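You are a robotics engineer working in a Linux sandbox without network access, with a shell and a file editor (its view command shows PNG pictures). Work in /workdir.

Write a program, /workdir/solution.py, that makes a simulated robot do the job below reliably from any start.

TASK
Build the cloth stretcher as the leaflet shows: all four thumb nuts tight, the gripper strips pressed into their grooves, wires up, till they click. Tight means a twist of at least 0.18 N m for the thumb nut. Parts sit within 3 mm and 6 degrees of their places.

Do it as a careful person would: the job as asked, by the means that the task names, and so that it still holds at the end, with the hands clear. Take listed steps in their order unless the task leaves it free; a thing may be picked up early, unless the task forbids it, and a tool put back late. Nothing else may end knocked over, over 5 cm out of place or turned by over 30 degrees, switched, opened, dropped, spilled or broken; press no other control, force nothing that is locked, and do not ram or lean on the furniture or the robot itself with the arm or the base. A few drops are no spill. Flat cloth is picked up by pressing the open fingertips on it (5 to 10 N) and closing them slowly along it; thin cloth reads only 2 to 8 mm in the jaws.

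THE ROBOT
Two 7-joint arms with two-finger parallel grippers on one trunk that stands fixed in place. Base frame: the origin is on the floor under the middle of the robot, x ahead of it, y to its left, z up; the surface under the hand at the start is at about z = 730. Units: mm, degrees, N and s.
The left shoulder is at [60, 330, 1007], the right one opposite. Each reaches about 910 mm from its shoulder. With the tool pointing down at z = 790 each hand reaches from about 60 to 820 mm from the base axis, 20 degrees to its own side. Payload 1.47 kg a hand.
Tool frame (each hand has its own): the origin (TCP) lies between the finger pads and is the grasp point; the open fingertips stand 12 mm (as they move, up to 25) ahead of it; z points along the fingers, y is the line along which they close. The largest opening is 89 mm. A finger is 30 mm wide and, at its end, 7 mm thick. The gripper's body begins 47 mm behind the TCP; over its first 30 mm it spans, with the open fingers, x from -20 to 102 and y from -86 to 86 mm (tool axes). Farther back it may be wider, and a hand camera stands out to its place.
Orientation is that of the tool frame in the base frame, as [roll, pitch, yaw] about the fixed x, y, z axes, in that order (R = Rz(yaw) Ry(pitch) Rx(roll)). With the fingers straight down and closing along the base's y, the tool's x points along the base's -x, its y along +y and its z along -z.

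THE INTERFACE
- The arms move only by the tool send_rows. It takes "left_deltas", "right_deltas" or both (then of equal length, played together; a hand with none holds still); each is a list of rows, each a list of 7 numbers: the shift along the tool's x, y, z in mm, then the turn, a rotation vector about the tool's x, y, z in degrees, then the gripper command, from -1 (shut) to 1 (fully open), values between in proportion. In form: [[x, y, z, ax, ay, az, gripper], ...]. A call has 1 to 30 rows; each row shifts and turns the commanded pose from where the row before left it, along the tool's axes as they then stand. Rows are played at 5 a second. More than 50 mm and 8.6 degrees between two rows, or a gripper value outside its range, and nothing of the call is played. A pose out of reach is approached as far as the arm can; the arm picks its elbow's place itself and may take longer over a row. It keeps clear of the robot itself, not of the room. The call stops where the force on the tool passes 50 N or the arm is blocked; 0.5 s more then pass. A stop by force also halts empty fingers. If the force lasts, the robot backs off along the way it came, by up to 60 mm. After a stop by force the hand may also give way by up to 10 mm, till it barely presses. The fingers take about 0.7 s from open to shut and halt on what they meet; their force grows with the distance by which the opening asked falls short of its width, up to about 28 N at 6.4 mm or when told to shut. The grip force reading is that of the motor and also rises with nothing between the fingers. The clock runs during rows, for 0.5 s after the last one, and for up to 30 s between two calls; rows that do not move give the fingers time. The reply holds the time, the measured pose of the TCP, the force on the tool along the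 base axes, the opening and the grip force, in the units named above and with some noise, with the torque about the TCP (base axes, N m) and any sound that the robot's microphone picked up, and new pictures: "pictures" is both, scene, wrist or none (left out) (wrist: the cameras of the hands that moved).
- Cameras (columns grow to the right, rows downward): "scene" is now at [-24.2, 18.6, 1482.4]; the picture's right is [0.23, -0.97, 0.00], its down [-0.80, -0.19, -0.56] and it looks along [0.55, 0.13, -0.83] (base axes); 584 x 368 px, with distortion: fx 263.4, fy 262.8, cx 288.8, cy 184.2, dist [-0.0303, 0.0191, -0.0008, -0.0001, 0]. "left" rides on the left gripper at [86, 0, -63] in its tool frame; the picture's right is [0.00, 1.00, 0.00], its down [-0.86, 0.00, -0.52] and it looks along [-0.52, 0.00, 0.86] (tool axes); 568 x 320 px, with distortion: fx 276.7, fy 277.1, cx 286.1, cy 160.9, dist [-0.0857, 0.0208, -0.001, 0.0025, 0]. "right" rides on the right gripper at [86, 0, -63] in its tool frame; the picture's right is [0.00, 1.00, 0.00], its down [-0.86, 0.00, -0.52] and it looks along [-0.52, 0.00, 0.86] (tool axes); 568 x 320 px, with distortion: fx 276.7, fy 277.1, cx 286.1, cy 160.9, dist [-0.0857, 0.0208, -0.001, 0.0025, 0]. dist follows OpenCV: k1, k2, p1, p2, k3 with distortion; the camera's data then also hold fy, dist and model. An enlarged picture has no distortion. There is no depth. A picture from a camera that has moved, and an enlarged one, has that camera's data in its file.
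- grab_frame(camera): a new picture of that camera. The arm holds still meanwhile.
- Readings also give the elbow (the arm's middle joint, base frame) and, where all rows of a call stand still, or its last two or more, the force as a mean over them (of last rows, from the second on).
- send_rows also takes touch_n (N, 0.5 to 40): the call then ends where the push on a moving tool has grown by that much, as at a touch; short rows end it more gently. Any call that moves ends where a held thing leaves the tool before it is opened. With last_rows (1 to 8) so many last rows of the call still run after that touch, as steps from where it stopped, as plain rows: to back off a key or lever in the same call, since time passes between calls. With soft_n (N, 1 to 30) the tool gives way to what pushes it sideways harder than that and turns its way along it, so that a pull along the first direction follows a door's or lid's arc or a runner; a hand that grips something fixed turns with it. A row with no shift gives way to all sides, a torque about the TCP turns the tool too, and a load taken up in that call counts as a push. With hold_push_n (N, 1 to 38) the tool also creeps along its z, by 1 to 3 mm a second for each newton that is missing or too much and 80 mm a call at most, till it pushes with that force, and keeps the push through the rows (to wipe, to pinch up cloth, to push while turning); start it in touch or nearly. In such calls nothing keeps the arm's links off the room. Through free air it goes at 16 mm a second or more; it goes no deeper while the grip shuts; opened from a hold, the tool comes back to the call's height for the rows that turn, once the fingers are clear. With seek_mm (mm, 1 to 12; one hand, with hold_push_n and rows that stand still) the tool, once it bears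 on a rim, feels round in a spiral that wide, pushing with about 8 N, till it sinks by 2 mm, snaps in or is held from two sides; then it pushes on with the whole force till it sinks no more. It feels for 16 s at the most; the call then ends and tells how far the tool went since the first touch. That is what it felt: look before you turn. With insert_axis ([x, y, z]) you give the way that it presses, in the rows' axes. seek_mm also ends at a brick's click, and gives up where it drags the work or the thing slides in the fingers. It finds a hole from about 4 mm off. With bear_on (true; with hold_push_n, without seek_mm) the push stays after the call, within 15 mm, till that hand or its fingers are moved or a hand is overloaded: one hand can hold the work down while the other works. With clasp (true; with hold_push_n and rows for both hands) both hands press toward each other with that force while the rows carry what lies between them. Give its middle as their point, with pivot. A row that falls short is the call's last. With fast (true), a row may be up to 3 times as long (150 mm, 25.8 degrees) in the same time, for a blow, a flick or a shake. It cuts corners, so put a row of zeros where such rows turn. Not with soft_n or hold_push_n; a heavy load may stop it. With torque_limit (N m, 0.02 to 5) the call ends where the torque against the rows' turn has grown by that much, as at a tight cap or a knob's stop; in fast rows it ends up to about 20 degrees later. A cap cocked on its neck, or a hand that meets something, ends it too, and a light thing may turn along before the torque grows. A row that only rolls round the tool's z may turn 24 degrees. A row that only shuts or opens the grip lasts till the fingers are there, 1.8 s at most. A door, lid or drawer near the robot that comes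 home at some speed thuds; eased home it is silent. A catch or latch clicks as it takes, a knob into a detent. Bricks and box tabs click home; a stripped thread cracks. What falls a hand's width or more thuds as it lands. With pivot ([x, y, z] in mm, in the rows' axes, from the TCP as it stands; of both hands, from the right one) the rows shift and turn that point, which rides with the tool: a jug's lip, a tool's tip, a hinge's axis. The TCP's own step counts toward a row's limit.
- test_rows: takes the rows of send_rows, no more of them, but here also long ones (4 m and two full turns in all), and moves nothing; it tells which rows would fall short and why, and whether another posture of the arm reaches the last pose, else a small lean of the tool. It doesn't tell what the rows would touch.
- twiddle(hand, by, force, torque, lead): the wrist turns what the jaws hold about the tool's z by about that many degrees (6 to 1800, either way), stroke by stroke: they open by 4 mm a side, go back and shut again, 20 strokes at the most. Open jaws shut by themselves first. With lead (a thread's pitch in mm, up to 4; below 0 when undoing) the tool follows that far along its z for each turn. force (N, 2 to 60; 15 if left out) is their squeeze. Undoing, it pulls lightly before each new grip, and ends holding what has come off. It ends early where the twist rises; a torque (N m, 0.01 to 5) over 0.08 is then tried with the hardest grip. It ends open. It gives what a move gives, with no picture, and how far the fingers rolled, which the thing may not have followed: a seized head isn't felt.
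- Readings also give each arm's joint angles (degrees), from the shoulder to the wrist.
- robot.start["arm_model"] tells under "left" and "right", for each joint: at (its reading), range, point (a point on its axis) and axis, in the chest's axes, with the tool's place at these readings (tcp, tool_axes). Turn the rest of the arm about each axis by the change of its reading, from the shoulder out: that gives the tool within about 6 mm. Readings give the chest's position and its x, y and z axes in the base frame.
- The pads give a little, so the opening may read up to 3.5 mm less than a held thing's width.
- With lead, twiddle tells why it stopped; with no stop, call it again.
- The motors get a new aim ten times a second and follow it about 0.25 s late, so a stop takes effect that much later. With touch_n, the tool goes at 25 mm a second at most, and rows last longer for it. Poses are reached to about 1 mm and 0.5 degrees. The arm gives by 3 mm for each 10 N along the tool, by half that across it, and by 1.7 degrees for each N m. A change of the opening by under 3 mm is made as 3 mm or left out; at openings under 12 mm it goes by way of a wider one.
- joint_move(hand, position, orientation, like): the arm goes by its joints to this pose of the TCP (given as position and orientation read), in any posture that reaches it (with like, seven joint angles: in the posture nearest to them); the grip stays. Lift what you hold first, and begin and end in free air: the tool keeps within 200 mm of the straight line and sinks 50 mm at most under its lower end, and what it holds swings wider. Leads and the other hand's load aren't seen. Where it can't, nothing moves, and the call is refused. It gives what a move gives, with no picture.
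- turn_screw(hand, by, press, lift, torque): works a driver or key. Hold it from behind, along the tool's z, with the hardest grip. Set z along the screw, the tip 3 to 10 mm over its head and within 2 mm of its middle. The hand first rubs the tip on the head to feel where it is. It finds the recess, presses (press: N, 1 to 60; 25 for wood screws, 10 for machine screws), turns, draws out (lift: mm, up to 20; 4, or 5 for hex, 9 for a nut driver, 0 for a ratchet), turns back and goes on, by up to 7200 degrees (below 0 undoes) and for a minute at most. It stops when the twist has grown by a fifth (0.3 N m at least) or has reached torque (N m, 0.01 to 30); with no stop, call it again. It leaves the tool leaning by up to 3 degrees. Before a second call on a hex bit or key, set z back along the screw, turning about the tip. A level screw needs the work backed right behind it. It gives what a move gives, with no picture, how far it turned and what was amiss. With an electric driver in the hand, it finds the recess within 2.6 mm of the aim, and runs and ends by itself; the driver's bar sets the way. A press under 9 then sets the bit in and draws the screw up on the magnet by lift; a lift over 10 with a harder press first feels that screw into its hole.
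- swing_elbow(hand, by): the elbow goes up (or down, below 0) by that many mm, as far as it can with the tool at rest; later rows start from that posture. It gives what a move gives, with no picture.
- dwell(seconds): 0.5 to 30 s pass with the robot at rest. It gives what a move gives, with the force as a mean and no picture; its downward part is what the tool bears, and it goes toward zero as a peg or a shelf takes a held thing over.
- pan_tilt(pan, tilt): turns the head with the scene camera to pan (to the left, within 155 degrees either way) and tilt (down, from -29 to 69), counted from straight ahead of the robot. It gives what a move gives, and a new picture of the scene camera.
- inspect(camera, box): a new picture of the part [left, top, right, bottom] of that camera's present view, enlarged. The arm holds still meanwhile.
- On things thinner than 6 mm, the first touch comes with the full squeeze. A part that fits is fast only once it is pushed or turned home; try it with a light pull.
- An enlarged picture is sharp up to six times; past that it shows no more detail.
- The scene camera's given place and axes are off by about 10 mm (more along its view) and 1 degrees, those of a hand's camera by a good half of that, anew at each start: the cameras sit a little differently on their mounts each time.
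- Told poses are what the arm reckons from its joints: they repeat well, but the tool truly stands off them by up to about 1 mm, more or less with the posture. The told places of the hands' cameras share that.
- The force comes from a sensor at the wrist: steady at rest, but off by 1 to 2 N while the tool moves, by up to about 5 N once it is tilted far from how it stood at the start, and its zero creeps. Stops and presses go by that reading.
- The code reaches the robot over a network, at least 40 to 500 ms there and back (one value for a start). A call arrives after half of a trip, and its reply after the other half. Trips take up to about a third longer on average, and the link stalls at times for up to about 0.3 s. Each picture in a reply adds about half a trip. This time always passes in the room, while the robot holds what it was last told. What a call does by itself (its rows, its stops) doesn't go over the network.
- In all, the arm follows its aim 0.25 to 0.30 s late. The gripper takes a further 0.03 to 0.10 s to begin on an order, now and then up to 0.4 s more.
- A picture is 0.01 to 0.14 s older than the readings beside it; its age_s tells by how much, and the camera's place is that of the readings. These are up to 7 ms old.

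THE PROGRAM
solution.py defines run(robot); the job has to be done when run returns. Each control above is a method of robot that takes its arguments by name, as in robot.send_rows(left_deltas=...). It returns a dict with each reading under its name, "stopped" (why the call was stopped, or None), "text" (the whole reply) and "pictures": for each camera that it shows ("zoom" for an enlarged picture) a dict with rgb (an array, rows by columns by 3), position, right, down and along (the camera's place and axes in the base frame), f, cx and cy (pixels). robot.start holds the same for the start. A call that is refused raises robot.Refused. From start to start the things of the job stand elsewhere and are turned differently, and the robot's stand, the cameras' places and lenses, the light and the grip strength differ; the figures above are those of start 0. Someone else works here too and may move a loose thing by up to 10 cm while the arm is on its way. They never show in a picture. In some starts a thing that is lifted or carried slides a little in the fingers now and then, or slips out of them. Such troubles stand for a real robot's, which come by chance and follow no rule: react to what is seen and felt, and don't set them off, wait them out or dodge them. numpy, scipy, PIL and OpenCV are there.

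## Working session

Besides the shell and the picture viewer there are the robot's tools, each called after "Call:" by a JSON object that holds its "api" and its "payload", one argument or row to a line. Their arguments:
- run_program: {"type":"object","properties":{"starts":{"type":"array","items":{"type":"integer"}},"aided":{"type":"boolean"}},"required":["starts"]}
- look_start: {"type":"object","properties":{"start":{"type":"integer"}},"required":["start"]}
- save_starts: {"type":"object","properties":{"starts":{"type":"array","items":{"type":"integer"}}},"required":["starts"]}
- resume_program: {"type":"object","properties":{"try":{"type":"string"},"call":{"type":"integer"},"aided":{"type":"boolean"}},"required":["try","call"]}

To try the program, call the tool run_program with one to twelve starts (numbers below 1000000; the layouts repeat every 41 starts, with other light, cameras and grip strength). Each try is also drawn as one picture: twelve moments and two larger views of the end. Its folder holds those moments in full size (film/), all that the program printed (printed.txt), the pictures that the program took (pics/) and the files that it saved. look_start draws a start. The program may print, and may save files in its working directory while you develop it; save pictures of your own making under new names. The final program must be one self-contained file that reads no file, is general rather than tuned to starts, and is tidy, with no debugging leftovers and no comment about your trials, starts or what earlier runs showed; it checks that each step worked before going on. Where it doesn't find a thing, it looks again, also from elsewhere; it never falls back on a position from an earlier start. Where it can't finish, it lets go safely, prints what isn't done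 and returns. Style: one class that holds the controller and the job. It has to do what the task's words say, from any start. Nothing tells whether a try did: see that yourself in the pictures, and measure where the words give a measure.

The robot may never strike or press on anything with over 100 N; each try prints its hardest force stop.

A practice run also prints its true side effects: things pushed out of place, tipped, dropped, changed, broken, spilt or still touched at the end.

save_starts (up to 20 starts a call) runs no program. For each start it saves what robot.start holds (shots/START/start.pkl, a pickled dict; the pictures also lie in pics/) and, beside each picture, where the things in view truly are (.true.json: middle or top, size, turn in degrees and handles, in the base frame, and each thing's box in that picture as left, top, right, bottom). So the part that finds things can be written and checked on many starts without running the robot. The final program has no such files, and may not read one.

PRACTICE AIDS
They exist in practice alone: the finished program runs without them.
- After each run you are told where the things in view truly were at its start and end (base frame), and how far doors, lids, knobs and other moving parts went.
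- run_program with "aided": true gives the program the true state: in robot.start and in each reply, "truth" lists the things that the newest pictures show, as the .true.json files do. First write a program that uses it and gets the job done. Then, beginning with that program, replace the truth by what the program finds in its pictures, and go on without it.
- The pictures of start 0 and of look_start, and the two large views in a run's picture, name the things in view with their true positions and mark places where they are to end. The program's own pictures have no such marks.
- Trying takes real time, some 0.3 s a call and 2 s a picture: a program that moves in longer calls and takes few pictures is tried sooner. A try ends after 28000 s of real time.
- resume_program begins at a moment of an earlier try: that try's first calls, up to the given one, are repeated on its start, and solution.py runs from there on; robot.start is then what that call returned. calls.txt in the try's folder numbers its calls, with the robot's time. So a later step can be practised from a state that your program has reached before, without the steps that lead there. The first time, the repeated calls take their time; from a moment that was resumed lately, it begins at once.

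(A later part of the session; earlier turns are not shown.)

```bash
cd /workdir && cat src/30_find.py
```

```text
    # ------------------------------------------------------------ finding things

    def colours(self, view):
        """How much each pixel looks like each colour of the kit, from 0 to 1."""
        if 'colours' not in view.cache:
            log = np.log(cv2.GaussianBlur(view.picture['rgb'].astype(np.float32), (0, 0), .9) + 3)
            if view.camera not in self.white:
                neutral = log[(np.ptp(log, axis=2) < .3) & (log[..., 1] >= np.percentile(log[..., 1], 60))]
                self.white[view.camera] = np.median(neutral - neutral[:, 1:2], axis=0)
            red, light, blue = cv2.split(log - self.white[view.camera])
            red, blue, warm = red - light, blue - light, red - blue
            mat = warm < -.4
            light = light - (np.median(light[mat]) + .72 if mat.mean() > .05 else np.percentile(light, 80))
            hue = red / np.maximum(warm, .05)
            view.cache['colours'] = {
                'pale': ramp(warm, .2, .28) * ramp(hue, .2, .27) * ramp(hue, .56, .49),
                'brown': ramp(red, .12, .2) * ramp(hue, .48, .55) * ramp(light, -.1, -.3),
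                'black': ramp(light, -.3, -.9) * ramp(warm, -.3, -.2) * ramp(warm, .3, .2),
                'grey': ramp(warm, -.2, -.05) * ramp(warm, .4, .3) * (.2 + ramp(warm, -.05, .25) + 1.3 * ramp(light, .1, -.9)),
                'blue': ramp(warm, -.2, -.35), 'wood': ramp(warm, .1, .4), 'vivid': ramp(red, .6, .8)}
        return view.cache['colours']

    def overhead(self, views, colour, cells, height, masked=()):
        """A map of one colour at a height above the table, each cell from the view that has it most centrally."""
        points = np.dstack([cells, np.full(cells.shape[:2], self.table + height)])
        result, nearest = np.zeros(cells.shape[:2], np.float32), np.full(cells.shape[:2], 1.)
        for view in views:
            camera = self.camera_of(view)
            pixels = project(view.picture, apply(inverse(camera), points))
            off_centre = abs(2 * pixels / view.picture['rgb'].shape[1::-1] - 1).max(2)
            hands = [(view.tools[hand], gripper_boxes(view.widths[hand]) + [[-5], [5]]) for hand in HANDS]
            free = 1 - silhouette(view.picture, camera, placed(*hands, *masked))
            result = np.where(off_centre < nearest, sample(self.colours(view)[colour] * free, pixels), result)
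            nearest = np.minimum(nearest, off_centre)
        return result

    def sightings(self, views, kind, middle, span, count, masked=()):
        """Likely poses of a kind of part within span (x, y) of middle, by colour and size, the best first."""
        shape = SHAPES[kind]
        pitch = 4 if kind == 'base' else 2
        x, y = (np.arange(c - s, c + s, pitch) for c, s in zip(middle, span))
        cells = np.dstack(np.meshgrid(x, y))
        low, high = (self.overhead(views, shape.colour, cells, 5 + share * shape.size[2], masked) for share in (.25, .9))
        match, headings = bar_matches((np.minimum(low, high) * 2 + low + high) / 4, shape.size[0] - 4, shape.size[1] - 3, pitch)
        found = []
        while len(found) < count and match.max() > .2:
            cell = np.unravel_index(match.argmax(), match.shape)
            pose = shift(*cells[cell], self.table + 6) @ turn(z=headings[cell])
            found.append(Record(pose=pose, match=match[cell]))
            offset = abs((cells - cells[cell]) @ pose[:2, :2])
            match[(offset < (.6 * shape.size[0], 9 if kind == 'cheek' else .6 * shape.size[1] + 4)).all(2)] = 0
        return found

    def ground(self, point):
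        """The height of the base, the mat or the table under a point."""
        return self.table + max((height for thing, height in ((self.mat, 8), (self.base, 26))
                                 if (abs(apply(inverse(thing.pose), point)[:2]) < thing.shape.size[:2] / 2).all()), default=0)

    def rested(self, kind, spot, roll):
        """A part that lies at a spot, rolled about its length."""
        part = self.new_part(kind, spot @ turn(x=roll) @ shift(*-SHAPES[kind].middle))
        part.pose[2, 3] += self.ground(spot[:3, 3]) - lowest(part.pose, part.shape.bulk)
        return part

    def tint(self, views, part):
        """How far the part's place in the views has the part's colour."""
        values = []
        for view in views:
            mask = silhouette(view.picture, self.camera_of(view), placed((part.pose, part.shape.solid)))
            values.append(self.colours(view)[part.shape.colour][mask > 0])
        values = np.concatenate(values)
        return float(values.clip(0, 1).mean()) if len(values) else 0.

    def showing(self, views, point, room):
        """The views that may show something within room of the point."""
        local = [apply(inverse(self.camera_of(view)), point) for view in views]
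        return [view for view, p in zip(views, local)
                if within(view.picture, project(view.picture, p), -room * view.picture['f'] / max(p[2], 1))]

    def candidates(self, views, kind, spots, rolls):
        """Parts fitted at each spot in each roll, with scores from 0 to 1."""
        found = []
        for spot, roll in itertools.product(spots, rolls):
            part = self.rested(kind, spot.pose, roll)
            near = self.showing(views, spot.pose[:3, 3], part.shape.size[0] / 2)
            sigma = (4, 4, 3, 14, 14, 1) if kind == 'nut' else (11 if kind == 'strip' else 6, 4, 2.5, 5, 2, 2)
            part.likeness = self.search(near, part, spot.pose[:3, :3], sigma)
            part.fit = self.fit(near, [part], [(part, (3, 3, 2, 6, 6, 3))], (2.5, 1.8, 1.2, 1))[0]
            part.tint, part.match = self.tint(near, part), spot.match
            part.score = min(part.fit.share * (1.25 if kind == 'nut' else 1), 1) * ramp(part.tint, .2, .65) * ramp(part.fit.count, 10, 30)
            found.append(part)
        return found

    def find_leaflet(self, view):
        """Finds the leaflet behind the mat by the pattern of its drawings, as something to keep clear of."""
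        wood = cv2.GaussianBlur(self.colours(view)['wood'], (0, 0), 2.5)
        x, y = np.meshgrid(np.arange(120, 380, 3.), np.arange(-200, 200, 3.))
        feet = apply(self.mat.pose, np.c_[x.ravel(), y.ravel(), 0 * x.ravel()])
        options = []
        for angle in range(-30, 31, 2):
            axes = (self.mat.pose @ turn(z=angle))[:3, :3]
            drawn, blank = (sample(wood, project(view.picture, apply(inverse(self.camera_of(view)), feet[:, None] + spots @ axes.T)))
                            for spots in (DRAWN, BLANK))
            match = drawn.mean(1) - blank.mean(1)
            options.append((match.max(), angle, frame(axes, feet[match.argmax()])))
        match, _, pose = max(options)
        return Record(pose=pose, boxes=LEAFLET) if match > .15 else None

    def lock_on(self, views, error):
        """Finds the base in views from one stand and sets an error frame of theirs so that it shows in its known place."""
        base, known, stand = self.base, self.base.pose, views[0].stand
        spots = self.sightings(views, 'base', known[:2, 3], (230, 230), 1)
        if not spots:
            raise Trouble('the base is not in sight')
        start = shift(*(spots[0].pose - known)[:2, 3]) @ known
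        sight, options = start[:3, 3] - self.camera_of(views[0])[:3, 3], []
        for depth in (-.025, 0, .025):
            base.pose = shift(*depth * sight) @ start
            self.search(views, base, swing(UP, sight)[:3, :3], (3, 3, 6, .7, .7, 1))
            result = self.fit(views, [base], [(base, (5, 5, 8, 1, 1, 1))], (3, 2, 1.3, 1))[0]
            options.append((result.evidence, depth, base.pose))
        base.pose = known
        error.pose = inverse(stand) @ known @ inverse(max(options)[2]) @ stand @ error.pose
        return max(options)[0]

    def scene_views(self):
        """The table in enlarged pictures from the head."""
        middle = self.base.pose[:3, 3]
        return [view for x, y in itertools.product((-110, 200), (-520, -200, 120, 440))
                if (view := self.zoom_on('scene', middle + [(x + a, y + b, 0) for a in (-160, 160) for b in (-165, 165)]))]

    def find_parts(self, views, kinds, middle, span, least=.45):
        """Adds the loose parts that the views show, as many of each kind as are missing."""
        for kind in kinds:
            missing = len(PLACES[kind]) - sum(part.kind == kind for part in self.parts)
            if not missing:
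                continue
            masked = [(self.pose_of(part), part.shape.solid) for part in self.parts if part.carrier not in HANDS]
            masked += [(f.pose, f.boxes) for f in self.fixtures if f.boxes is LEAFLET]
            spots = self.sightings(views, kind, middle, span, missing + (10 if kind in ('strip', 'cheek') else 4), masked)
            spots = [spot for spot in spots if not any(k == kind and norm((spot.pose[:3, 3] - at)[:2]) < 15 for k, at in self.mirages)]
            if kind == 'cheek':
                spots += [Record(pose=self.mat.pose @ shift(0, y), match=1) for y in STANDS]
            found = self.candidates(views, kind, spots, (0, 90, 25, -25) if kind == 'strip' else (0,))
            for part in sorted(found, key=lambda part: -part.score - (part.match if kind == 'nut' else 0)):
                if missing and part.score > least and gap(placed((part.pose, part.shape.solid)), placed(*masked)) > -5:
                    self.parts.append(part)
                    masked.append((part.pose, part.shape.solid))
                    missing -= 1

    def find_clutter(self, views):
        """Small things of a strong colour that do not belong to the kit, as something to keep clear of."""
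        cells = np.dstack(np.meshgrid(np.arange(-200, 380, 3.), np.arange(-760, 620, 3.))) + self.mat.pose[:2, 3]
        masked = [(self.pose_of(part), part.shape.bulk + [[-6], [6]]) for part in self.parts if part.carrier not in HANDS]
        vivid = self.overhead(views, 'vivid', cells, 20, masked + [(f.pose, f.boxes) for f in self.fixtures])
        _, _, stats, middles = cv2.connectedComponentsWithStats((vivid > .5).astype(np.uint8))
        return [Record(pose=shift(*cells[int(row), int(column)], self.table), boxes=boxes((-22, 22, -22, 22, 0, 46)))
                for (_, _, width, height, area), (column, row) in zip(stats, middles) if area > 35 and 6 < min(width, height) <= max(width, height) < 24]

    def take_stock(self, wide, views):
        """Finds the mat, the leaflet, clutter and all loose parts in pictures from the head."""
        self.parts = [part for part in self.parts if part is self.base or part.carrier]
        self.fixtures = [Record(pose=self.mat.pose, boxes=np.r_[self.mat.shape.solid, CHEEK_STANDS])]
        self.fixtures += filter(None, [self.find_leaflet(wide)])
        self.find_parts(views, ('cheek', 'side rail', 'brace', 'cross rail', 'strip', 'nut'), self.mat.pose[:2, 3] + (80, -50), (300, 630))
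        self.fixtures += self.find_clutter(views)

    def speckle(self, views, part, roll):
        """How speckled one long face of a strip looks, or None if no view shows that face."""
        pose = part.pose @ shift(*part.shape.middle) @ turn(x=roll)
        face = np.dstack(np.meshgrid(np.arange(-62, 62, .3), np.arange(-4.5, 4.5, .3), 8 if roll % 180 else 6.5))
        values = []
        for view in views:
            camera = self.camera_of(view)
            if unit(camera[:3, 3] - pose[:3, 3]) @ pose[:3, 2] > .35:
                pixels = project(view.picture, apply(inverse(camera) @ pose, face))
                light = np.log(sample(view.picture['rgb'][..., 1].astype(np.float32), pixels) + 10)
                shown = within(view.picture, pixels).all(0)
                if shown.sum() > 100:
                    speckle = (cv2.blur(light, (3, 3)) - cv2.blur(light, (11, 3)))[:, shown]
                    values.append(float(np.median([piece.std(1) for piece in np.array_split(speckle, 8, axis=1)])))
        return max(values, default=None)

    def level(self, part):
        """Lays a nearly level part flat if it cannot be leaning on the mat's edge; tells whether it did."""
        middle, axis = apply(part.pose, part.shape.middle), abs(part.pose[2, :3]).argmax()
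        up = part.pose[:3, axis] * np.sign(part.pose[2, axis])
        clear = gap(placed((part.pose, part.shape.bulk)), placed((self.mat.pose, self.mat.shape.solid))) > 1
        if angle_between(up, UP) > 14 or not (clear or self.ground(middle) > self.table) or (part.kind == 'nut' and axis != 2):
            return False
        pose = shift(*middle) @ swing(up, UP) @ shift(*-middle) @ part.pose
        drop = lowest(pose, part.shape.bulk) - self.ground(middle)
        if abs(drop) < 5:
            part.pose = shift(z=-drop) @ pose
        return abs(drop) < 5

    def identify(self, views, kind, spot):
        """The part at a spot, in the rest pose that fits the views best."""
        if kind == 'nut':
            poses = [(0, 0), (0, 180), *itertools.product(range(0, 360, 90), (28, 55)), *itertools.product(range(0, 360, 30), [90])]
            spot = frame(self.mat.pose[:3, :3], spot[:3, 3])
        else:
            poses = [(0, roll) for roll in ((0, 25, -25, 90) if kind == 'strip' else (0, 25, -25, 90, -90, 180))]
        found = []
        for yaw, roll in poses:
            part = self.candidates(views, kind, [Record(pose=spot @ turn(z=yaw), match=1)], [roll])[0]
            part.rank = (part.fit.share + part.likeness / 2) * ramp(part.tint, .2, .5)
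            if kind == 'strip':
                upper, left, lower, right = (self.speckle(views, part, face) for face in (0, 90, 180, 270))
                if (lower or 0) > WIRY or (upper is not None and upper < WIRY):
                    part.pose = part.pose @ shift(z=part.shape.size[2]) @ turn(x=180)
                part.rank -= .3 * (max(left or 0, right or 0) > WIRY) + .1 * (part.pose[2, 2] < -.5)
            found.append(part)
        part = max(found, key=lambda part: part.rank)
        sigma = (2, 2, .7, .05, .05, 2) if self.level(part) else (2, 2, 2, 4, 4, 2)
        part.fit = self.fit(views, [part], [(part, sigma), *self.stations(views)], (1.5, 1, .7, .7))[0]
        return part

    def calibrate(self):
        """Finds the base, then corrects the mounts of all three cameras on it."""
        for pan in (0, 35, -35):
            self.call('pan_tilt', pan=pan, tilt=52)
            wide = self.snap('scene')
            spots = self.sightings([wide], 'base', (550, 0), (450, 750), 1)
            if spots and spots[0].match > .6:
                break
        else:
            raise Trouble('the base is not in sight')
        base = self.base = self.new_part('base', shift(z=2) @ spots[0].pose)
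        base.sure, self.parts = True, [base]
        close, options = [self.zoom_on('scene', corners(base), 30)], []
        for yaw in wrap(heading(base.pose[:3, 0]) + np.array([0, 90]), 180):
            base.pose = shift(*base.pose[:3, 3]) @ turn(z=yaw)
            options.append((self.lock_on(close, Record(pose=np.eye(4))), yaw))
        base.pose = shift(*base.pose[:3, 3]) @ turn(z=max(options)[1])
        views = []
        for hand in HANDS:
            self.colours(self.snap(hand))
            for twist, tilt in ((-130, 31), (-45, 0), (45, 31), (130, 0)):
                middle = base.pose[:3, 3]
                toward = (turn(z=heading(middle - self.shoulder[hand]) + twist * SIDE[hand]) @ turn(y=tilt))[:3, 2]
                self.travel(hand, self.viewpoint(hand, middle, 380, toward, twist * SIDE[hand]).pose)
                views.append(self.zoom_on(hand, corners(base), 40))
                self.lock_on(views[-1:], views[-1].station)
            self.park(hand)
        free = [(base, (30, 30, 3, .2, .2, 5)), *[(self.mount[hand], (6, 6, 9, .6, .6, .6)) for hand in HANDS]]
        if self.fit(views, [base], free + self.stations(views, but_last=False), (2, 1.5, 1, .7, .7))[0].share < .75:
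            raise Trouble('the cameras do not agree on the base')
        base.pose = shift(*base.pose[:3, 3]) @ turn(z=heading(base.pose[:3, 0]))
        self.table = base.pose[2, 3] - 8
        views, error = self.scene_views(), (self.mount['scene'], (10, 10, 15, 1, 1, 1))
        self.lock_on(views, self.mount['scene'])
        self.fit(views, [base], [error], (2, 1.3))
        self.find_mat(views)
        self.fit(views, [base, self.mat], [error, (self.mat, (5, 5, .2, .02, .02, 1))], (3, 2.5, 2, 1.5, 1))
        self.take_stock(self.snap('scene'), views)

    def find_mat(self, views):
        cells = np.dstack(np.meshgrid(np.arange(-300, 300, 3.), np.arange(-600, 600, 3.))) + self.base.pose[:2, 3]
        blue = cv2.morphologyEx(np.uint8(self.overhead(views, 'blue', cells, 8) > .5), cv2.MORPH_OPEN, np.ones((5, 5)))
        if blue.sum() < 3000:
            raise Trouble('the mat is not in sight')
        middle, size, angle = cv2.minAreaRect(np.float32(cells[blue > 0]))
        self.mat = self.new_part('mat', shift(*middle, self.table) @ turn(z=wrap(angle + 90 * (size[0] > size[1]), 180)))
        self.search(views, self.mat, np.eye(3), (4, 4, .1, .01, .01, .4))

    def survey(self):
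        """Looks over the whole table anew, with the arms out of the way."""
        for hand in HANDS:
            self.park(hand)
        views = self.scene_views()
        self.locate_base(views, (3, 3, .3, .02, .02, 1))
        self.take_stock(self.snap('scene'), views)

    def built(self):
        return [part for part in self.parts if part is self.base or part.carrier == 'base']

    def locate_base(self, views, sigma):
        """Fits the base with all that is on it; if it has been moved, looks for it further afield."""
        base, before = self.base, self.base.pose
        for wide in (False, True):
            if wide:
                base.pose = before
                spots = self.sightings(views, 'base', before[:2, 3], (260, 260), 1)
                for spot in spots:
                    yaw = wrap(heading(spot.pose[:3, 0]) - heading(before[:3, 0]), 90)
                    base.pose = shift(*(spot.pose - before)[:2, 3]) @ before @ turn(z=yaw)
                self.search(views, base, np.eye(3), (8, 8, .3, .02, .02, 3))
            results = self.fit(views, self.built(), [(base, sigma), *self.stations(views)], (4, 2.5, 1.5, 1, .7))
            if sum(result.share * result.count for result in results) > .55 * sum(result.count for result in results):
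                return
        base.pose = before
        raise Trouble('the base does not show where it was')

    def sweep(self, kind):
        """Looks for a missing part with the hand cameras, all over the table."""
        for y, x in itertools.product((-320, -30, 300, -560, 520), (-110, 170)):
            middle = apply(self.mat.pose, (x, y, 0))
            stand = min((self.viewpoint(hand, middle, 400, across=self.mat.pose[:3, 1]) for hand in HANDS), key=lambda stand: stand.cost)
            if stand.cost < np.inf:
                self.park(OTHER[stand.hand])
                self.travel(stand.hand, stand.pose)
                self.find_parts(self.tiles(stand.hand), [kind], middle[:2], (230, 300))
                if self.loose(kind):
                    return

    def loose(self, kind=None):
        return [part for part in self.parts if part is not self.base and not part.carrier and kind in (None, part.kind)]

    def examine(self, rough):
        """Looks closely at a loose part from above and aslant; returns it as it truly lies."""
        kind, middle, along = rough.kind, apply(rough.pose, rough.shape.middle), rough.pose[:3, 0]
        distance, across = (200, None) if kind == 'nut' else (280, along)
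        above = min((self.viewpoint(hand, middle, distance, across=across) for hand in HANDS), key=lambda stand: stand.cost)
        hand, views = above.hand, []
        self.park(OTHER[hand])
        sides = (0, 90, 180, 270) if kind == 'nut' else (90, 270)
        for slant in (False, True):
            stand = above if not slant else min(
                (self.viewpoint(hand, middle, distance, UP + .8 * apply(turn(z=side), along), across=across) for side in sides),
                key=lambda stand: stand.cost)
            self.travel(hand, stand.pose)
            views.append(self.zoom_on(hand, corners(rough), 20))
        self.parts = [part for part in self.parts if part is not rough]
        part = self.identify(views, kind, shift(*middle) @ turn(z=heading(along)))
        if part.fit.share < .55 or part.tint < .35 or part.fit.count < 40:
            self.mirages.append((kind, middle))
            raise Trouble(f'no {kind} lies where one was seen')
        part.sure, part.seen_by = True, hand
        self.parts.append(part)
        return part
```

```bash
cd /workdir && cat src/40_pick.py src/50_build.py devjob.py solution.py build.py
```

```text
    # ------------------------------------------------------------ planning grasps

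    @staticmethod
    def grasps(part):
        """Ways to take a part from its upper side, each with the tool's pose in the part's frame, the cheapest first."""
        shape, hold, pose = part.shape, HOLDS[part.kind], part.pose
        middle = pose @ shift(*shape.middle)
        if part.kind == 'nut':
            flat = abs(pose[2, 2]) > .99
            yaws = range(0, 360, 15) if flat else heading(pose[:3, 2]) + np.array([0, 180])
            sides, width = [shift(*middle[:3, 3]) @ turn(z=yaw) for yaw in yaws], shape.size[1]
            half = 7 * abs(pose[2, 2]) + 13 * norm(pose[:2, 2]) * (.6 if abs(pose[2, 2]) > .3 else 1) - .0
        else:
            roll = max((0, 90, 180, 270), key=lambda roll: (middle @ turn(x=roll))[2, 2])
            sides = [middle @ turn(x=roll) @ turn(z=yaw) for yaw in (0, 180)]
            width, half = shape.size[[2, 1] if roll % 180 else [1, 2]] / (1, 2)
        options = []
        ends = (-.42 * shape.size[0], .42 * shape.size[0]) if shape.size[0] > 200 else ()
        for spot, (rank, height), lean in itertools.product(hold.spots + ends, enumerate(hold.heights),
                                                            (0, -12, 12, -24, 24, -36, 36, -48, 48)):
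            tip = min(height, max(2 * half - 6, 3)) - half + 16 * abs(np.sin(np.radians(lean)))
            local = shift(spot, 0, tip) @ turn(y=lean) @ FINGERS_DOWN @ shift(z=-fingertip(width))
            for side in sides:
                tool = inverse(pose) @ side @ local
                if side is sides[0] and gap(placed((tool, gripper_boxes(width + 8)[-5:])), placed((np.eye(4), shape.bulk))) < 3:
                    break
                options.append(Record(tool=tool, width=width, firm=spot not in ends,
                                      cost=(spot / 45) ** 2 + .4 * rank + abs(lean) / 24 + (lean / 30) ** 2))
        return sorted(options, key=lambda grasp: grasp.cost)

    def effort(self, hand, pose, width, obstacles, rise=0., twist_limit=150):
        """What it costs to work at this pose with the jaws this wide; infinite if out of reach or in the way of things."""
        strain = max(self.strain(hand, shift(z=up) @ pose, twist_limit) for up in {0, rise})
        if strain == np.inf:
            return strain
        spans = gripper_boxes(width)
        spans[:, 0, 2] -= 40
        tips, body = gap(placed((pose, spans[:2])), obstacles, 5), gap(placed((pose, spans[2:])), obstacles, 15)
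        return strain + (15 - body) / 10 if tips > .9 and body > 3 else np.inf

    def pick_effort(self, hand, pose, grasp, obstacles):
        """The cost of taking a part that lies in this pose, and the opening to come with."""
        for room, extra in ((14, 0), (7, .7)):
            cost = self.effort(hand, pose @ grasp.tool, grasp.width + room, obstacles)
            if cost < np.inf:
                return cost + extra, grasp.width + room
        return np.inf, None

    def open_places(self, kind):
        taken = [part.place for part in self.parts if part.kind == kind and part.carrier == 'base']
        return [index for index in range(len(PLACES[kind])) if index not in taken]

    def best_place(self, hand, kind, grasp, obstacles):
        """The easiest of the open places for a part in this grasp: its cost, number and pose on the base."""
        options = [(np.inf, None, None)]
        if grasp.firm and -grasp.tool[2, 2] > (.999 if kind == 'nut' else .6) and abs(grasp.tool[2, 1]) < .1:
            for index in self.open_places(kind):
                place = PLACES[kind][index]
                yaws = [-self.polar(hand, self.base.pose @ place @ grasp.tool)[5]] if kind == 'nut' else (0, 180)
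                for yaw in yaws:
                    tool = self.base.pose @ place @ turn(z=yaw) @ grasp.tool
                    cost = self.effort(hand, tool, grasp.width + 8, obstacles, HOLDS[kind].depth + 12)
                    options.append((cost, index, place @ turn(z=yaw)))
        return min(options, key=lambda option: option[0])

    def direct_plan(self, part, hands=HANDS):
        """The best hand and grasp to take a part straight to a place, or None."""
        obstacles, best = self.obstacles(without=[part]), None
        for grasp, hand in itertools.product(self.grasps(part), hands):
            if best and grasp.cost >= best.cost:
                break
            if self.strain(hand, part.pose @ grasp.tool) < np.inf:
                cost = grasp.cost + self.best_place(hand, part.kind, grasp, obstacles)[0]
                if cost < (best.cost if best else np.inf):
                    effort, opening = self.pick_effort(hand, part.pose, grasp, obstacles)
                    if cost + effort < (best.cost if best else np.inf):
                        best = Record(hand=hand, grasp=grasp, opening=opening, cost=cost + effort)
        return best

    def pick_plans(self, part):
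        """All ways to take a part up, the best first."""
        obstacles, plans = self.obstacles(without=[part]), []
        for grasp, hand in itertools.product(self.grasps(part), HANDS):
            effort, opening = self.pick_effort(hand, part.pose, grasp, obstacles)
            if effort < np.inf:
                plans.append(Record(hand=hand, grasp=grasp, opening=opening, cost=grasp.cost + effort))
        return sorted(plans, key=lambda plan: plan.cost)

    def free_spots(self, kind, without=(), extra=()):
        """Level poses on the mat with room around a part of this kind, those between the hands first."""
        obstacles, shape, spots = self.obstacles(without, extra), SHAPES[kind], []
        room = shape.bulk.copy()
        room[:, 0] += -16, -16, 1.5
        room[:, 1] += 16, 16, 30
        room[:, 0, 2] = 1.5
        for x, y in itertools.product(np.arange(-150, 151, 25), np.arange(-425, 426, 25)):
            for yaw in (0,) if kind == 'nut' else (0, 45, 90, 135):
                pose = self.mat.pose @ shift(x, y, 8) @ turn(z=yaw)
                overhang = abs(apply(shift(x, y) @ turn(z=yaw), [(s * .3 * shape.size[0], 0, 0) for s in (-1, 1)]))[:, :2] - (160, 435)
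                if overhang.max() <= 0 and gap(placed((pose, room)), obstacles, 1) > 0:
                    spots.append(pose)
        return sorted(spots, key=lambda pose: max(norm((pose[:3, 3] - self.shoulder[hand])[:2]) for hand in HANDS))

    def put_pose(self, hand, kind, grasp, spot, obstacles):
        """The cost and the pose for putting a part in this grasp down at a spot."""
        poses = [spot @ turn(z=yaw) for yaw in (range(0, 360, 30) if kind == 'nut' else (0, 180))]
        return min(((self.effort(hand, pose @ grasp.tool, grasp.width + 10, obstacles, 25), pose) for pose in poses), key=lambda option: option[0])

    # ------------------------------------------------------------ taking up and putting down

    def take(self, part, plan):
        """Takes a part up: a last look, a guarded approach, the grip, a short lift and a look at how it sits."""
        hand, grasp = plan.hand, plan.grasp
        self.park(OTHER[hand])
        self.grip[hand] = 2 * plan.opening / OPEN - 1
        self.travel(hand, part.pose @ grasp.tool @ shift(z=-55))
        view, before = self.snap(hand), part.pose
        result = self.fit([view], [part], [(part, (1.2, 1.2, .6, .5, .5, .7))], (3, 2, 1.2, .8))[0]
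        if result.share < .45 or self.tint([view], part) < .3:
            part.pose = before
            raise Trouble(f'the {part.kind} is no longer where it was')
        goal = part.pose @ grasp.tool
        self.line(hand, goal @ shift(z=-24))
        if self.line(hand, goal, (5, 3), touch_n=7)['stopped'] and apart(self.tool(hand), goal)[0] > 2:
            self.line(hand, goal @ shift(z=-55))
            raise Trouble(f'the fingers met something beside the {part.kind}')
        self.set_jaws(hand, 0)
        if not -4.5 < self.width(hand) - grasp.width < 4:
            self.set_jaws(hand, max(plan.opening, self.width(hand) + 8))
            self.line(hand, goal @ shift(z=-55))
            raise Trouble(f'the fingers did not close well on the {part.kind}')
        tool = self.tool(hand)
        part.pose = inverse(grasp.tool)
        part.pose[[0, 2], 3] -= (inverse(goal) @ tool)[[0, 2], 3]
        part.carrier, part.grasp, self.held[hand] = hand, grasp, part
        self.line(hand, self.from_polar(hand, self.within_reach(hand, self.polar(hand, shift(z=30) @ tool))), (8, 3))
        self.feel(hand, self.snap(hand))

    def feel(self, hand, view):
        """Finds how the held part sits between the pads."""
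        part = self.held[hand]
        before, sigma = part.pose, (3, .3, 2, .4, 3, .4)
        result = self.fit([view], [part], [(part, sigma)], (2, 1.3, .8, .5))[0]
        if result.share < .7:
            fitted, part.pose = part.pose, before
            self.search([view], part, np.eye(3), (6, .2, 4, .2, 6, .2))
            other = self.fit([view], [part], [(part, sigma)], (2, 1.3, .8, .5))[0]
            if other.evidence < result.evidence:
                part.pose = fitted
        part.grasp = Record(tool=inverse(part.pose), width=part.grasp.width, firm=part.grasp.firm, cost=0.)

    def let_go(self, hand, carrier=None, room=10):
        """Opens the jaws a little and backs away along the fingers."""
        part, tool = self.held[hand], self.tool(hand)
        part.pose = (inverse(self.base.pose) if carrier else np.eye(4)) @ tool @ part.pose
        part.carrier, self.held[hand] = carrier, None
        self.set_jaws(hand, part.grasp.width + room)
        self.line(hand, self.from_polar(hand, self.within_reach(hand, self.polar(hand, tool @ shift(z=-48)))), (12, 4))

    def put_down(self, hand, pose):
        """Sets the held part down in this pose."""
        part = self.held[hand]
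        self.travel(hand, shift(z=20) @ pose @ inverse(part.pose))
        self.feel(hand, self.snap(hand))
        goal = pose @ inverse(part.pose)
        self.line(hand, shift(z=10) @ goal)
        self.line(hand, shift(z=-1.5) @ goal, (3, 3), touch_n=3)
        self.let_go(hand)
        part.sure = False

    def move_aside(self, part, good, extra=(), rest=np.eye(4)):
        """Lays a part down anew on a free spot for which good(pose) holds; tells whether there was a way."""
        plans, obstacles = self.pick_plans(part), self.obstacles(without=[part])
        upright = [plan for plan in plans if (rest @ plan.grasp.tool)[2, 2] < -.6]
        plans = [plan for hand in HANDS for plan in [plan for plan in upright if plan.hand == hand][:6]]
        plans.sort(key=lambda plan: plan.cost)
        for spot in self.free_spots(part.kind, [part], extra)[:150]:
            for plan in plans:
                lying = Record(tool=rest @ plan.grasp.tool, width=plan.grasp.width)
                cost, pose = self.put_pose(plan.hand, part.kind, lying, spot, obstacles)
                if cost < 1.5:
                    if not good(pose @ rest):
                        break
                    self.take(part, plan)
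                    self.put_down(plan.hand, pose @ rest)
                    return True
        return False

    def leads_to_place(self, part):
        """A test of whether the part could go straight to a place from a pose."""
        def good(pose):
            before, part.pose = part.pose, pose
            plan = self.direct_plan(part)
            part.pose = before
            return plan is not None and plan.cost < 3.5
        return good

    # ------------------------------------------------------------ building

    def fetch(self, kind):
        """Takes up a part of this kind in a grasp that suits one of its places; returns the hand."""
        if not self.loose(kind):
            self.survey()
        if not self.loose(kind):
            self.sweep(kind)
        if not self.loose(kind):
            self.mirages.clear()
            raise Trouble(f'no loose {kind} is in sight')
        part = min(self.loose(kind), key=lambda part: norm(part.pose[:2, 3] - (300, 0)) / 400 - part.score)
        for _ in range(4):
            part = self.examine(part)
            plan = self.direct_plan(part) if kind != 'nut' or part.pose[2, 2] > .995 else None
            if plan and plan.cost < 3.5:
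                break
            if not self.move_aside(part, self.leads_to_place(part)):
                break
        if not plan or not part.sure:
            raise Trouble(f'there is no way to take the {kind} to its place')
        self.take(part, plan)
        return plan.hand

    def aim(self, hand):
        """Brings the held part over its place and sights both; returns the place's number and its pose on the base."""
        part = self.held[hand]
        level = Record(tool=part.grasp.tool, width=part.grasp.width, firm=True)
        cost, index, place = self.best_place(hand, part.kind, level, self.obstacles())
        if cost == np.inf:
            raise Trouble(f'the {part.kind} has slid too far in the fingers')
        depth, views = HOLDS[part.kind].depth, []
        for height in (depth + 45, depth + 8):
            hover = shift(z=height) @ self.base.pose @ place @ inverse(part.pose)
            self.travel(hand, self.from_polar(hand, self.within_reach(hand, self.polar(hand, hover))))
            views.append(self.snap(hand))
            self.feel(hand, views[-1])
            self.locate_base(views, (1.5, 1.5, .7, .1, .1, .4))
        return index, place

    def seat(self, kind, place):
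        """Where a part has to go, given how the parts that take it truly sit."""
        return self.base.pose @ place

    def insert(self, hand, place):
        """Lowers the held part into its place, feeling around for the way in where it meets a rim."""
        part = self.held[hand]
        depth = HOLDS[part.kind].depth
        goal = self.seat(part.kind, place)
        height = depth + 3
        for x, y in [(0, 0)] + [(r * np.cos(a), r * np.sin(a)) for r in (.7, 1.4, 2.1) for a in np.radians((90, 270, 0, 180, 45, 225, 135, 315))]:
            tool = goal @ shift(x, y) @ inverse(part.pose)
            self.line(hand, shift(z=height) @ tool, (6, 3))
            self.line(hand, shift(z=-2) @ tool, (3, 3), touch_n=4)
            height = (self.tool(hand) @ part.pose - goal)[2, 3]
            self.note('insert', x, y, height, self.force(hand), self.reading[hand + '_torque'])
            if height < 2:
                return
            height += 2.5
            self.line(hand, shift(z=height) @ tool, (6, 3))
        raise Trouble(f'the {part.kind} does not go into its place')

    def add(self, kind):
        hand = self.fetch(kind)
        part = self.held[hand]
        part.place, place = self.aim(hand)
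        self.insert(hand, place)
        self.let_go(hand, 'base')
        self.confirm(hand, part, place)

    def confirm(self, hand, part, place):
        part.pose = place
        views = [self.snap(hand)]
        self.locate_base(views, (1.5, 1.5, .7, .1, .1, .4))
        result = self.fit(views, [part], [(part, (.5, .5, .5, .3, .3, .3))], (2, 1.3, .8, .6))[0]
        self.note('confirm', result, apart(part.pose, place))
"""Development wrapper: logs, overlays and checkpoints."""
import sys,os,time,pickle,re,traceback
sys.path.insert(0,'/workdir')
import core
from core import *
np.set_printoptions(precision=2,suppress=True,linewidth=190)
def p6(M): return np.r_[M[:3,3],rotation_of(M)]
def fmt(x):
    if isinstance(x,(float,np.floating)): return '%.2f'%x
    if isinstance(x,np.ndarray) and x.shape==(4,4): return str(p6(x))
    if isinstance(x,Record): return '{'+' '.join(f'{k}={fmt(v)}' for k,v in vars(x).items() if k in('share','count','kind','hand','cost','opening','pose','tint','grasp','tool'))+'}'
    if isinstance(x,(list,tuple)): return '('+' '.join(fmt(v) for v in x)+')'
    return re.sub(r'\s+',' ',str(x))
class Dev(StretcherJob):
    def __init__(s,robot):
        super().__init__(robot);s.n=0;s.t0=time.time();s.pics=0
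    def note(s,*a):
        with open('log.txt','a') as f: f.write(f"{s.n} t{s.reading['time_s']:.0f} "+' '.join(fmt(x) for x in a)+'\n')
    def call(s,c,**a):
        s.n+=1;r=super().call(c,**a)
        t=r.get('text','')
        extra=[l for l in t.split('\n') if not re.match(r'(time_s|left_|right_|chest|head pan|picture|$)',l)]
        if c not in('grab_frame','inspect','pan_tilt') and (extra or r.get('stopped')):
            s.note('  >',c,{k:v for k,v in a.items() if 'deltas' not in k and k!='orientation'},' | '.join(extra)[:400])
        return r
    def overlay(s,tag,views,parts):
        os.makedirs('ov',exist_ok=True)
        for k,v in enumerate(views):
            im=np.ascontiguousarray(v.picture['rgb'][...,::-1])
            for p in parts:
                P,_,cam=s.visible(v,p,s.bystanders(parts))
                for u in project(v.picture,apply(inverse(cam),P)): cv2.circle(im,tuple(int(a) for a in u*16),14,(0,0,255) if p.carrier in HANDS else(0,255,0),-1,cv2.LINE_AA,4)
            cv2.putText(im,f'{s.n} {tag}',(3,14),0,.5,(0,255,255),1);cv2.imwrite(f'ov/{s.n:04d}_{tag}_{k}.jpg',im,[cv2.IMWRITE_JPEG_QUALITY,92])
    def keep(s,tag,views):
        os.makedirs('st',exist_ok=True)
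        V=[Record(**{k:({} if k=='cache' else x) for k,x in vars(v).items()}) for v in views]
        st={k:v for k,v in vars(s).items() if k!='robot'};st['reading']={k:v for k,v in s.reading.items() if k not in('pictures','truth')}
        pickle.dump((st,V,s.robot.start if tag=='stock' else None),open(f'st/{s.n:04d}_{tag}.pkl','wb'))
    def restore(s,f):
        st=pickle.load(open(f,'rb'))[0];st['reading'].update({k:v for k,v in s.robot.start.items() if k!='pictures'});vars(s).update(st)
        for x in s.fixtures:
            if x.boxes.shape==LEAFLET.shape and np.allclose(x.boxes,LEAFLET): x.boxes=LEAFLET
    def take_stock(s,wide,views):
        s.keep('stock',[wide]+views);t=time.process_time();super().take_stock(wide,views)
        s.note('stock',time.process_time()-t,*[f"{p.kind[:2]}{np.round(apply(p.pose,p.shape.middle)[:2]).astype(int)}{p.score:.2f}" for p in s.loose()],len(s.fixtures));s.overlay('stock',views,s.loose())
    def identify(s,views,kind,spot):
        p=super().identify(views,kind,spot);s.note('identify',p,p.fit,'tilt',angle_between(p.pose[:3,2],UP));s.overlay('id',views,[p])
        if p.fit.share<.65: s.keep('id',views)
        return p
    def take(s,part,plan):
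        s.note('take',part.kind,plan);super().take(part,plan);s.note('taken w',s.width(plan.hand))
    def feel(s,hand,view):
        p=s.held[hand];b=p.pose;s.keep('feel',[view]);super().feel(hand,view);s.note('feel',s.fit([view],[p],[],(.5,))[0],'moved',np.r_[(p.pose-b)[:3,3],rotation_of(p.pose@inverse(b))]);s.overlay('feel',[view],[p])
    def locate_base(s,views,sigma):
        b=s.base.pose;s.keep('base',views)
        try: super().locate_base(views,sigma)
        finally:
            s.note('base',s.base.pose,'moved',inverse(b)@s.base.pose,*[f'{r.share:.2f}/{r.count}' for r in s.fit(views,s.built(),[],(.7,))]);s.overlay('base',views[-1:],s.built()+[p for p in s.held.values() if p])
    def put_down(s,hand,pose):
        s.note('put_down',hand,pose);super().put_down(hand,pose)
    def add(s,kind):
        s.keep('add',[]);s.note('ADD',kind,'cpu',time.process_time(),'real',time.time()-s.t0);super().add(kind)
import sys
sys.path.insert(0,'/workdir')
from devjob import *
def run(robot):
    j=Dev(robot)
    try:
        for h in HANDS: j.unwind(h)
        j.calibrate()
        j.note('cal',j.base.pose,j.mat.pose,*[m.pose for m in j.mount.values()])
        for kind in ('cheek','brace','cross rail','side rail'):
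            for _ in PLACES[kind]: j.add(kind)
        j.keep('end',[])
    except Exception as e:
        j.note(traceback.format_exc());print('FAIL',e)
import glob
open('/workdir/core.py','w').write(''.join(open(f).read() for f in sorted(glob.glob('/workdir/src/*.py'))))
```

```bash
cd /workdir && ls runs/009_start1 runs/009_start1/ov; cat runs/009_start1/log.txt | cut -c1-220 | head -90
```

```text
runs/009_start1:
calls.txt
film
film.png
log.txt
ov
pics
printed.txt
solution.py
st

runs/009_start1/ov:
0038_stock_0.jpg
0038_stock_1.jpg
0038_stock_2.jpg
0038_stock_3.jpg
0038_stock_4.jpg
0038_stock_5.jpg
0038_stock_6.jpg
0038_stock_7.jpg
0043_id_0.jpg
0043_id_1.jpg
0051_feel_0.jpg
0053_base_0.jpg
0053_feel_0.jpg
0055_base_0.jpg
0055_feel_0.jpg
0072_base_0.jpg
0077_id_0.jpg
0077_id_1.jpg
0086_feel_0.jpg
0088_base_0.jpg
0088_feel_0.jpg
0090_base_0.jpg
0090_feel_0.jpg
0095_base_0.jpg
0099_id_0.jpg
0099_id_1.jpg
0107_feel_0.jpg
0109_feel_0.jpg
0118_id_0.jpg
0118_id_1.jpg
0125_feel_0.jpg
0127_base_0.jpg
0127_feel_0.jpg
0129_base_0.jpg
0129_feel_0.jpg
1 t1  > send_rows {} left joints allow a turn about the tool's z of: [20.0, -330.0]
3 t6  > send_rows {} left joints allow a turn about the tool's z of: [250.0, -250.0]
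4 t7  > send_rows {} right joints allow a turn about the tool's z of: [340.0, -80.0]
6 t11  > send_rows {} right joints allow a turn about the tool's z of: [250.0, -250.0]
11 t17  > send_rows {'fast': True} left joints allow a turn about the tool's z of: [90.0, -290.0]
13 t19  > send_rows {'fast': True} left joints allow a turn about the tool's z of: [100.0, -250.0]
15 t22  > send_rows {'fast': True} left joints allow a turn about the tool's z of: [230.0, -140.0]
17 t24  > send_rows {'fast': True} left joints allow a turn about the tool's z of: [300.0, -60.0]
19 t28  > send_rows {'fast': True} left joints allow a turn about the tool's z of: [250.0, -180.0]
21 t31  > send_rows {'fast': True} right joints allow a turn about the tool's z of: [350.0, -50.0]
23 t34  > send_rows {'fast': True} right joints allow a turn about the tool's z of: [270.0, -100.0]
25 t36  > send_rows {'fast': True} right joints allow a turn about the tool's z of: [120.0, -250.0]
27 t38  > send_rows {'fast': True} right joints allow a turn about the tool's z of: [40.0, -330.0]
29 t41  > send_rows {'fast': True} right joints allow a turn about the tool's z of: [180.0, -250.0]
38 t41 stock 8.26 ch[ 453 -293]0.97 ch[ 453 -239]0.94 si[426 269]0.97 si[349 269]0.95 br[434 112]0.98 cr[625 287]0.99 cr[499 268]0.96 st[ 523 -393]0.99 st[ 458 -354]0.97 st[ 638 -538]0.92 st[ 356 -556]0.78 nu[ 261 -331]1
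38 t41 cal [463.48 -60.11 737.81   0.     0.    -0.1 ] [453.42 -60.19 729.73   0.     0.    -0.08] [-3.42  0.45 17.72  0.   -0.54 -0.05] [-0.98 -1.95 -2.06  0.02 -0.4  -0.21] [-6.99  1.14  5.52  0.97 -0.92  0.2 ]
38 t41 ADD cheek cpu 12.77 real 35.42
39 t55  > send_rows {'fast': True} left joints allow a turn about the tool's z of: [120.0, -240.0]
40 t56  > send_rows {'fast': True} left joints allow a turn about the tool's z of: [120.0, -250.0]
42 t60  > send_rows {'fast': True} left joints allow a turn about the tool's z of: [310.0, -70.0]
43 t60 identify {kind=cheek pose=[ 453.   -237.92  737.71    0.     -0.01   -0.13] tint=0.94} {share=0.68 count=557} tilt 0.01
43 t60 take cheek {hand=right grasp={tool=[ 26.   -0.   59.9 180.   -0.   -0. ] cost=0.33} opening=32.00 cost=1.08}
44 t64  > send_rows {'fast': True} left joints allow a turn about the tool's z of: [250.0, -170.0]
45 t66  > send_rows {'fast': True} right joints allow a turn about the tool's z of: [160.0, -180.0]
47 t68  > send_rows {} right joints allow a turn about the tool's z of: [170.0, -190.0]
48 t70  > send_rows {'touch_n': 7} right joints allow a turn about the tool's z of: [170.0, -190.0]
49 t71  > send_rows {} right joints allow a turn about the tool's z of: [170.0, -190.0]
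50 t73  > send_rows {} right joints allow a turn about the tool's z of: [160.0, -180.0]
51 t73 feel {share=0.92 count=71} moved [ 0.31 0.1 -0.11 0.24 0.15 0.24]
51 t73 taken w 18.10
52 t76  > send_rows {'fast': True} right joints allow a turn about the tool's z of: [170.0, -250.0]
53 t76 feel {share=0.94 count=71} moved [-0.15 0.02 0.33 0.02 -0.05 -0.01]
53 t76 base [463.06 -60.26 737.55   0.02  -0.    -0.24] moved [-0.42 -0.16 -0.26  0.02 -0.   -0.14] 1.00/120
54 t77  > send_rows {'fast': True} right joints allow a turn about the tool's z of: [170.0, -250.0]
55 t77 feel {share=0.91 count=71} moved [ 0.03 0.02 0.22 0.01 0.02 -0.01]
55 t77 base [462.84 -60.21 737.47   0.03  -0.01  -0.24] moved [-0.23  0.06 -0.08  0.01 -0.01  0.01] 1.00/207
56 t79  > send_rows {} right joints allow a turn about the tool's z of: [170.0, -250.0]
57 t80  > send_rows {'touch_n': 4} right joints allow a turn about the tool's z of: [170.0, -250.0] | stopped in row 5 (right hand): the force on the tool changed by as much as was asked; the commanded pose now lies on t
57 t80 insert 0 0 8.55 [ 0.1 -0.4 -2.4] (0.01 -0.04 0.04)
58 t81  > send_rows {} right joints allow a turn about the tool's z of: [170.0, -250.0]
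59 t82  > send_rows {} right joints allow a turn about the tool's z of: [170.0, -250.0]
60 t84  > send_rows {'touch_n': 4} right joints allow a turn about the tool's z of: [170.0, -250.0] | stopped in row 4 (right hand): the force on the tool changed by as much as was asked; the commanded pose now lies on t
60 t84 insert 0.00 0.70 9.20 [-0.1 -0.2 -2.2] (0.02 -0.07 0.00)
61 t84  > send_rows {} right joints allow a turn about the tool's z of: [170.0, -250.0]
62 t86  > send_rows {} right joints allow a turn about the tool's z of: [170.0, -250.0]
63 t87  > send_rows {'touch_n': 4} right joints allow a turn about the tool's z of: [170.0, -250.0] | stopped in row 4 (right hand): the force on the tool changed by as much as was asked; the commanded pose now lies on t
63 t87 insert -0.00 -0.70 8.94 [ 0. 0.1 -2. ] (0.09 0.03 -0.08)
64 t88  > send_rows {} right joints allow a turn about the tool's z of: [170.0, -250.0]
65 t89  > send_rows {} right joints allow a turn about the tool's z of: [170.0, -250.0]
66 t91  > send_rows {'touch_n': 4} right joints allow a turn about the tool's z of: [170.0, -250.0] | stopped in row 4 (right hand): the force on the tool changed by as much as was asked; the commanded pose now lies on t
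66 t91 insert 0.70 0.00 8.55 [-0.1 -0.2 -2.4] (0.03 -0.06 0.00)
67 t92  > send_rows {} right joints allow a turn about the tool's z of: [170.0, -250.0]
68 t93  > send_rows {} right joints allow a turn about the tool's z of: [170.0, -250.0]
69 t95  > send_rows {'touch_n': 4} right joints allow a turn about the tool's z of: [170.0, -250.0] | stopped in row 7 (right hand): the force on the tool changed by as much as was asked; the commanded pose now lies on t
69 t95 insert -0.70 0.00 0.08 [-0.1 0.6 -2.5] (0.05 -0.01 0.01)
70 t96  > send_rows {} right joints allow a turn about the tool's z of: [170.0, -250.0]
71 t98  > send_rows {} right joints allow a turn about the tool's z of: [170.0, -250.0]
72 t98 base [462.49 -60.21 737.29   0.06  -0.05  -0.14] moved [-0.35 -0.01 -0.18  0.03 -0.04  0.1 ] 0.99/127 0.96/112
72 t98 confirm {share=0.95 count=112} (0.11 0.04)
72 t98 ADD cheek cpu 14.32 real 66.08
73 t102  > send_rows {'fast': True} right joints allow a turn about the tool's z of: [180.0, -250.0]
74 t106  > send_rows {'fast': True} left joints allow a turn about the tool's z of: [160.0, -240.0]
76 t110  > send_rows {'fast': True} left joints allow a turn about the tool's z of: [320.0, -60.0]
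77 t110 identify {kind=cheek pose=[ 453.19 -292.33  737.64   -0.     -0.     -0.1 ] tint=0.95} {share=0.73 count=557} tilt 0.00
77 t110 take cheek {hand=right grasp={tool=[-26.   -0.   59.9 180.   -0.    0. ] cost=0.33} opening=32.00 cost=0.33}
78 t114  > send_rows {'fast': True} left joints allow a turn about the tool's z of: [250.0, -170.0]
79 t115  > send_rows {'fast': True} left joints allow a turn about the tool's z of: [250.0, -170.0]
80 t117  > send_rows {'fast': True} right joints allow a turn about the tool's z of: [170.0, -190.0]
82 t119  > send_rows {} right joints allow a turn about the tool's z of: [170.0, -180.0]
83 t121  > send_rows {'touch_n': 7} right joints allow a turn about the tool's z of: [170.0, -180.0]
84 t122  > send_rows {} right joints allow a turn about the tool's z of: [170.0, -180.0]
85 t124  > send_rows {} right joints allow a turn about the tool's z of: [170.0, -220.0]
86 t124 feel {share=1.00 count=52} moved [-0.07 0.12 1.05 0.25 0.8 0.12]
86 t124 taken w 18.10
87 t126  > send_rows {'fast': True} right joints allow a turn about the tool's z of: [150.0, -200.0]
88 t126 feel {share=1.00 count=53} moved [-0.06 0.03 0.23 0.05 0.16 0.04]
88 t126 base [463.   -60.84 737.15   0.05  -0.06  -0.2 ] moved [ 0.51 -0.63 -0.14 -0.   -0.01 -0.06] 0.99/71 0.98/43
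89 t127  > send_rows {'fast': True} right joints allow a turn about the tool's z of: [150.0, -200.0]
90 t127 feel {share=0.98 count=53} moved [-0.25 -0.01 0.22 -0.04 0.02 0.03]
90 t127 base [462.8  -60.62 737.31   0.05  -0.05  -0.2 ] moved [-0.2   0.22  0.16  0.    0.01 -0.01] 0.98/129 0.98/61
91 t128  > send_rows {} right joints allow a turn about the tool's z of: [150.0, -200.0]
92 t131  > send_rows {'touch_n': 4} right joints allow a turn about the tool's z of: [150.0, -200.0] | stopped in row 8 (right hand): the force on the tool changed by as much as was asked; the commanded pose now lies on 
92 t131 insert 0 0 0.86 [-0.2 0.6 -2.3] (0.03 0.07 0.01)
93 t132  > send_rows {} right joints allow a turn about the tool's z of: [150.0, -200.0]
94 t133  > send_rows {} right joints allow a turn about the tool's z of: [150.0, -190.0]
95 t133 base [462.91 -60.72 737.56   0.08  -0.03  -0.18] moved [ 0.11 -0.1   0.25  0.03  0.02  0.02] 0.99/76 1.00/40 0.97/127
95 t133 confirm {share=0.96 count=127} (0.08 0.03)
95 t133 ADD brace cpu 15.72 real 86.57
96 t136  > send_rows {'fast': True} right joints allow a turn about the tool's z of: [240.0, -110.0]
98 t138  > send_rows {'fast': True} right joints allow a turn about the tool's z of: [210.0, -160.0]
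```

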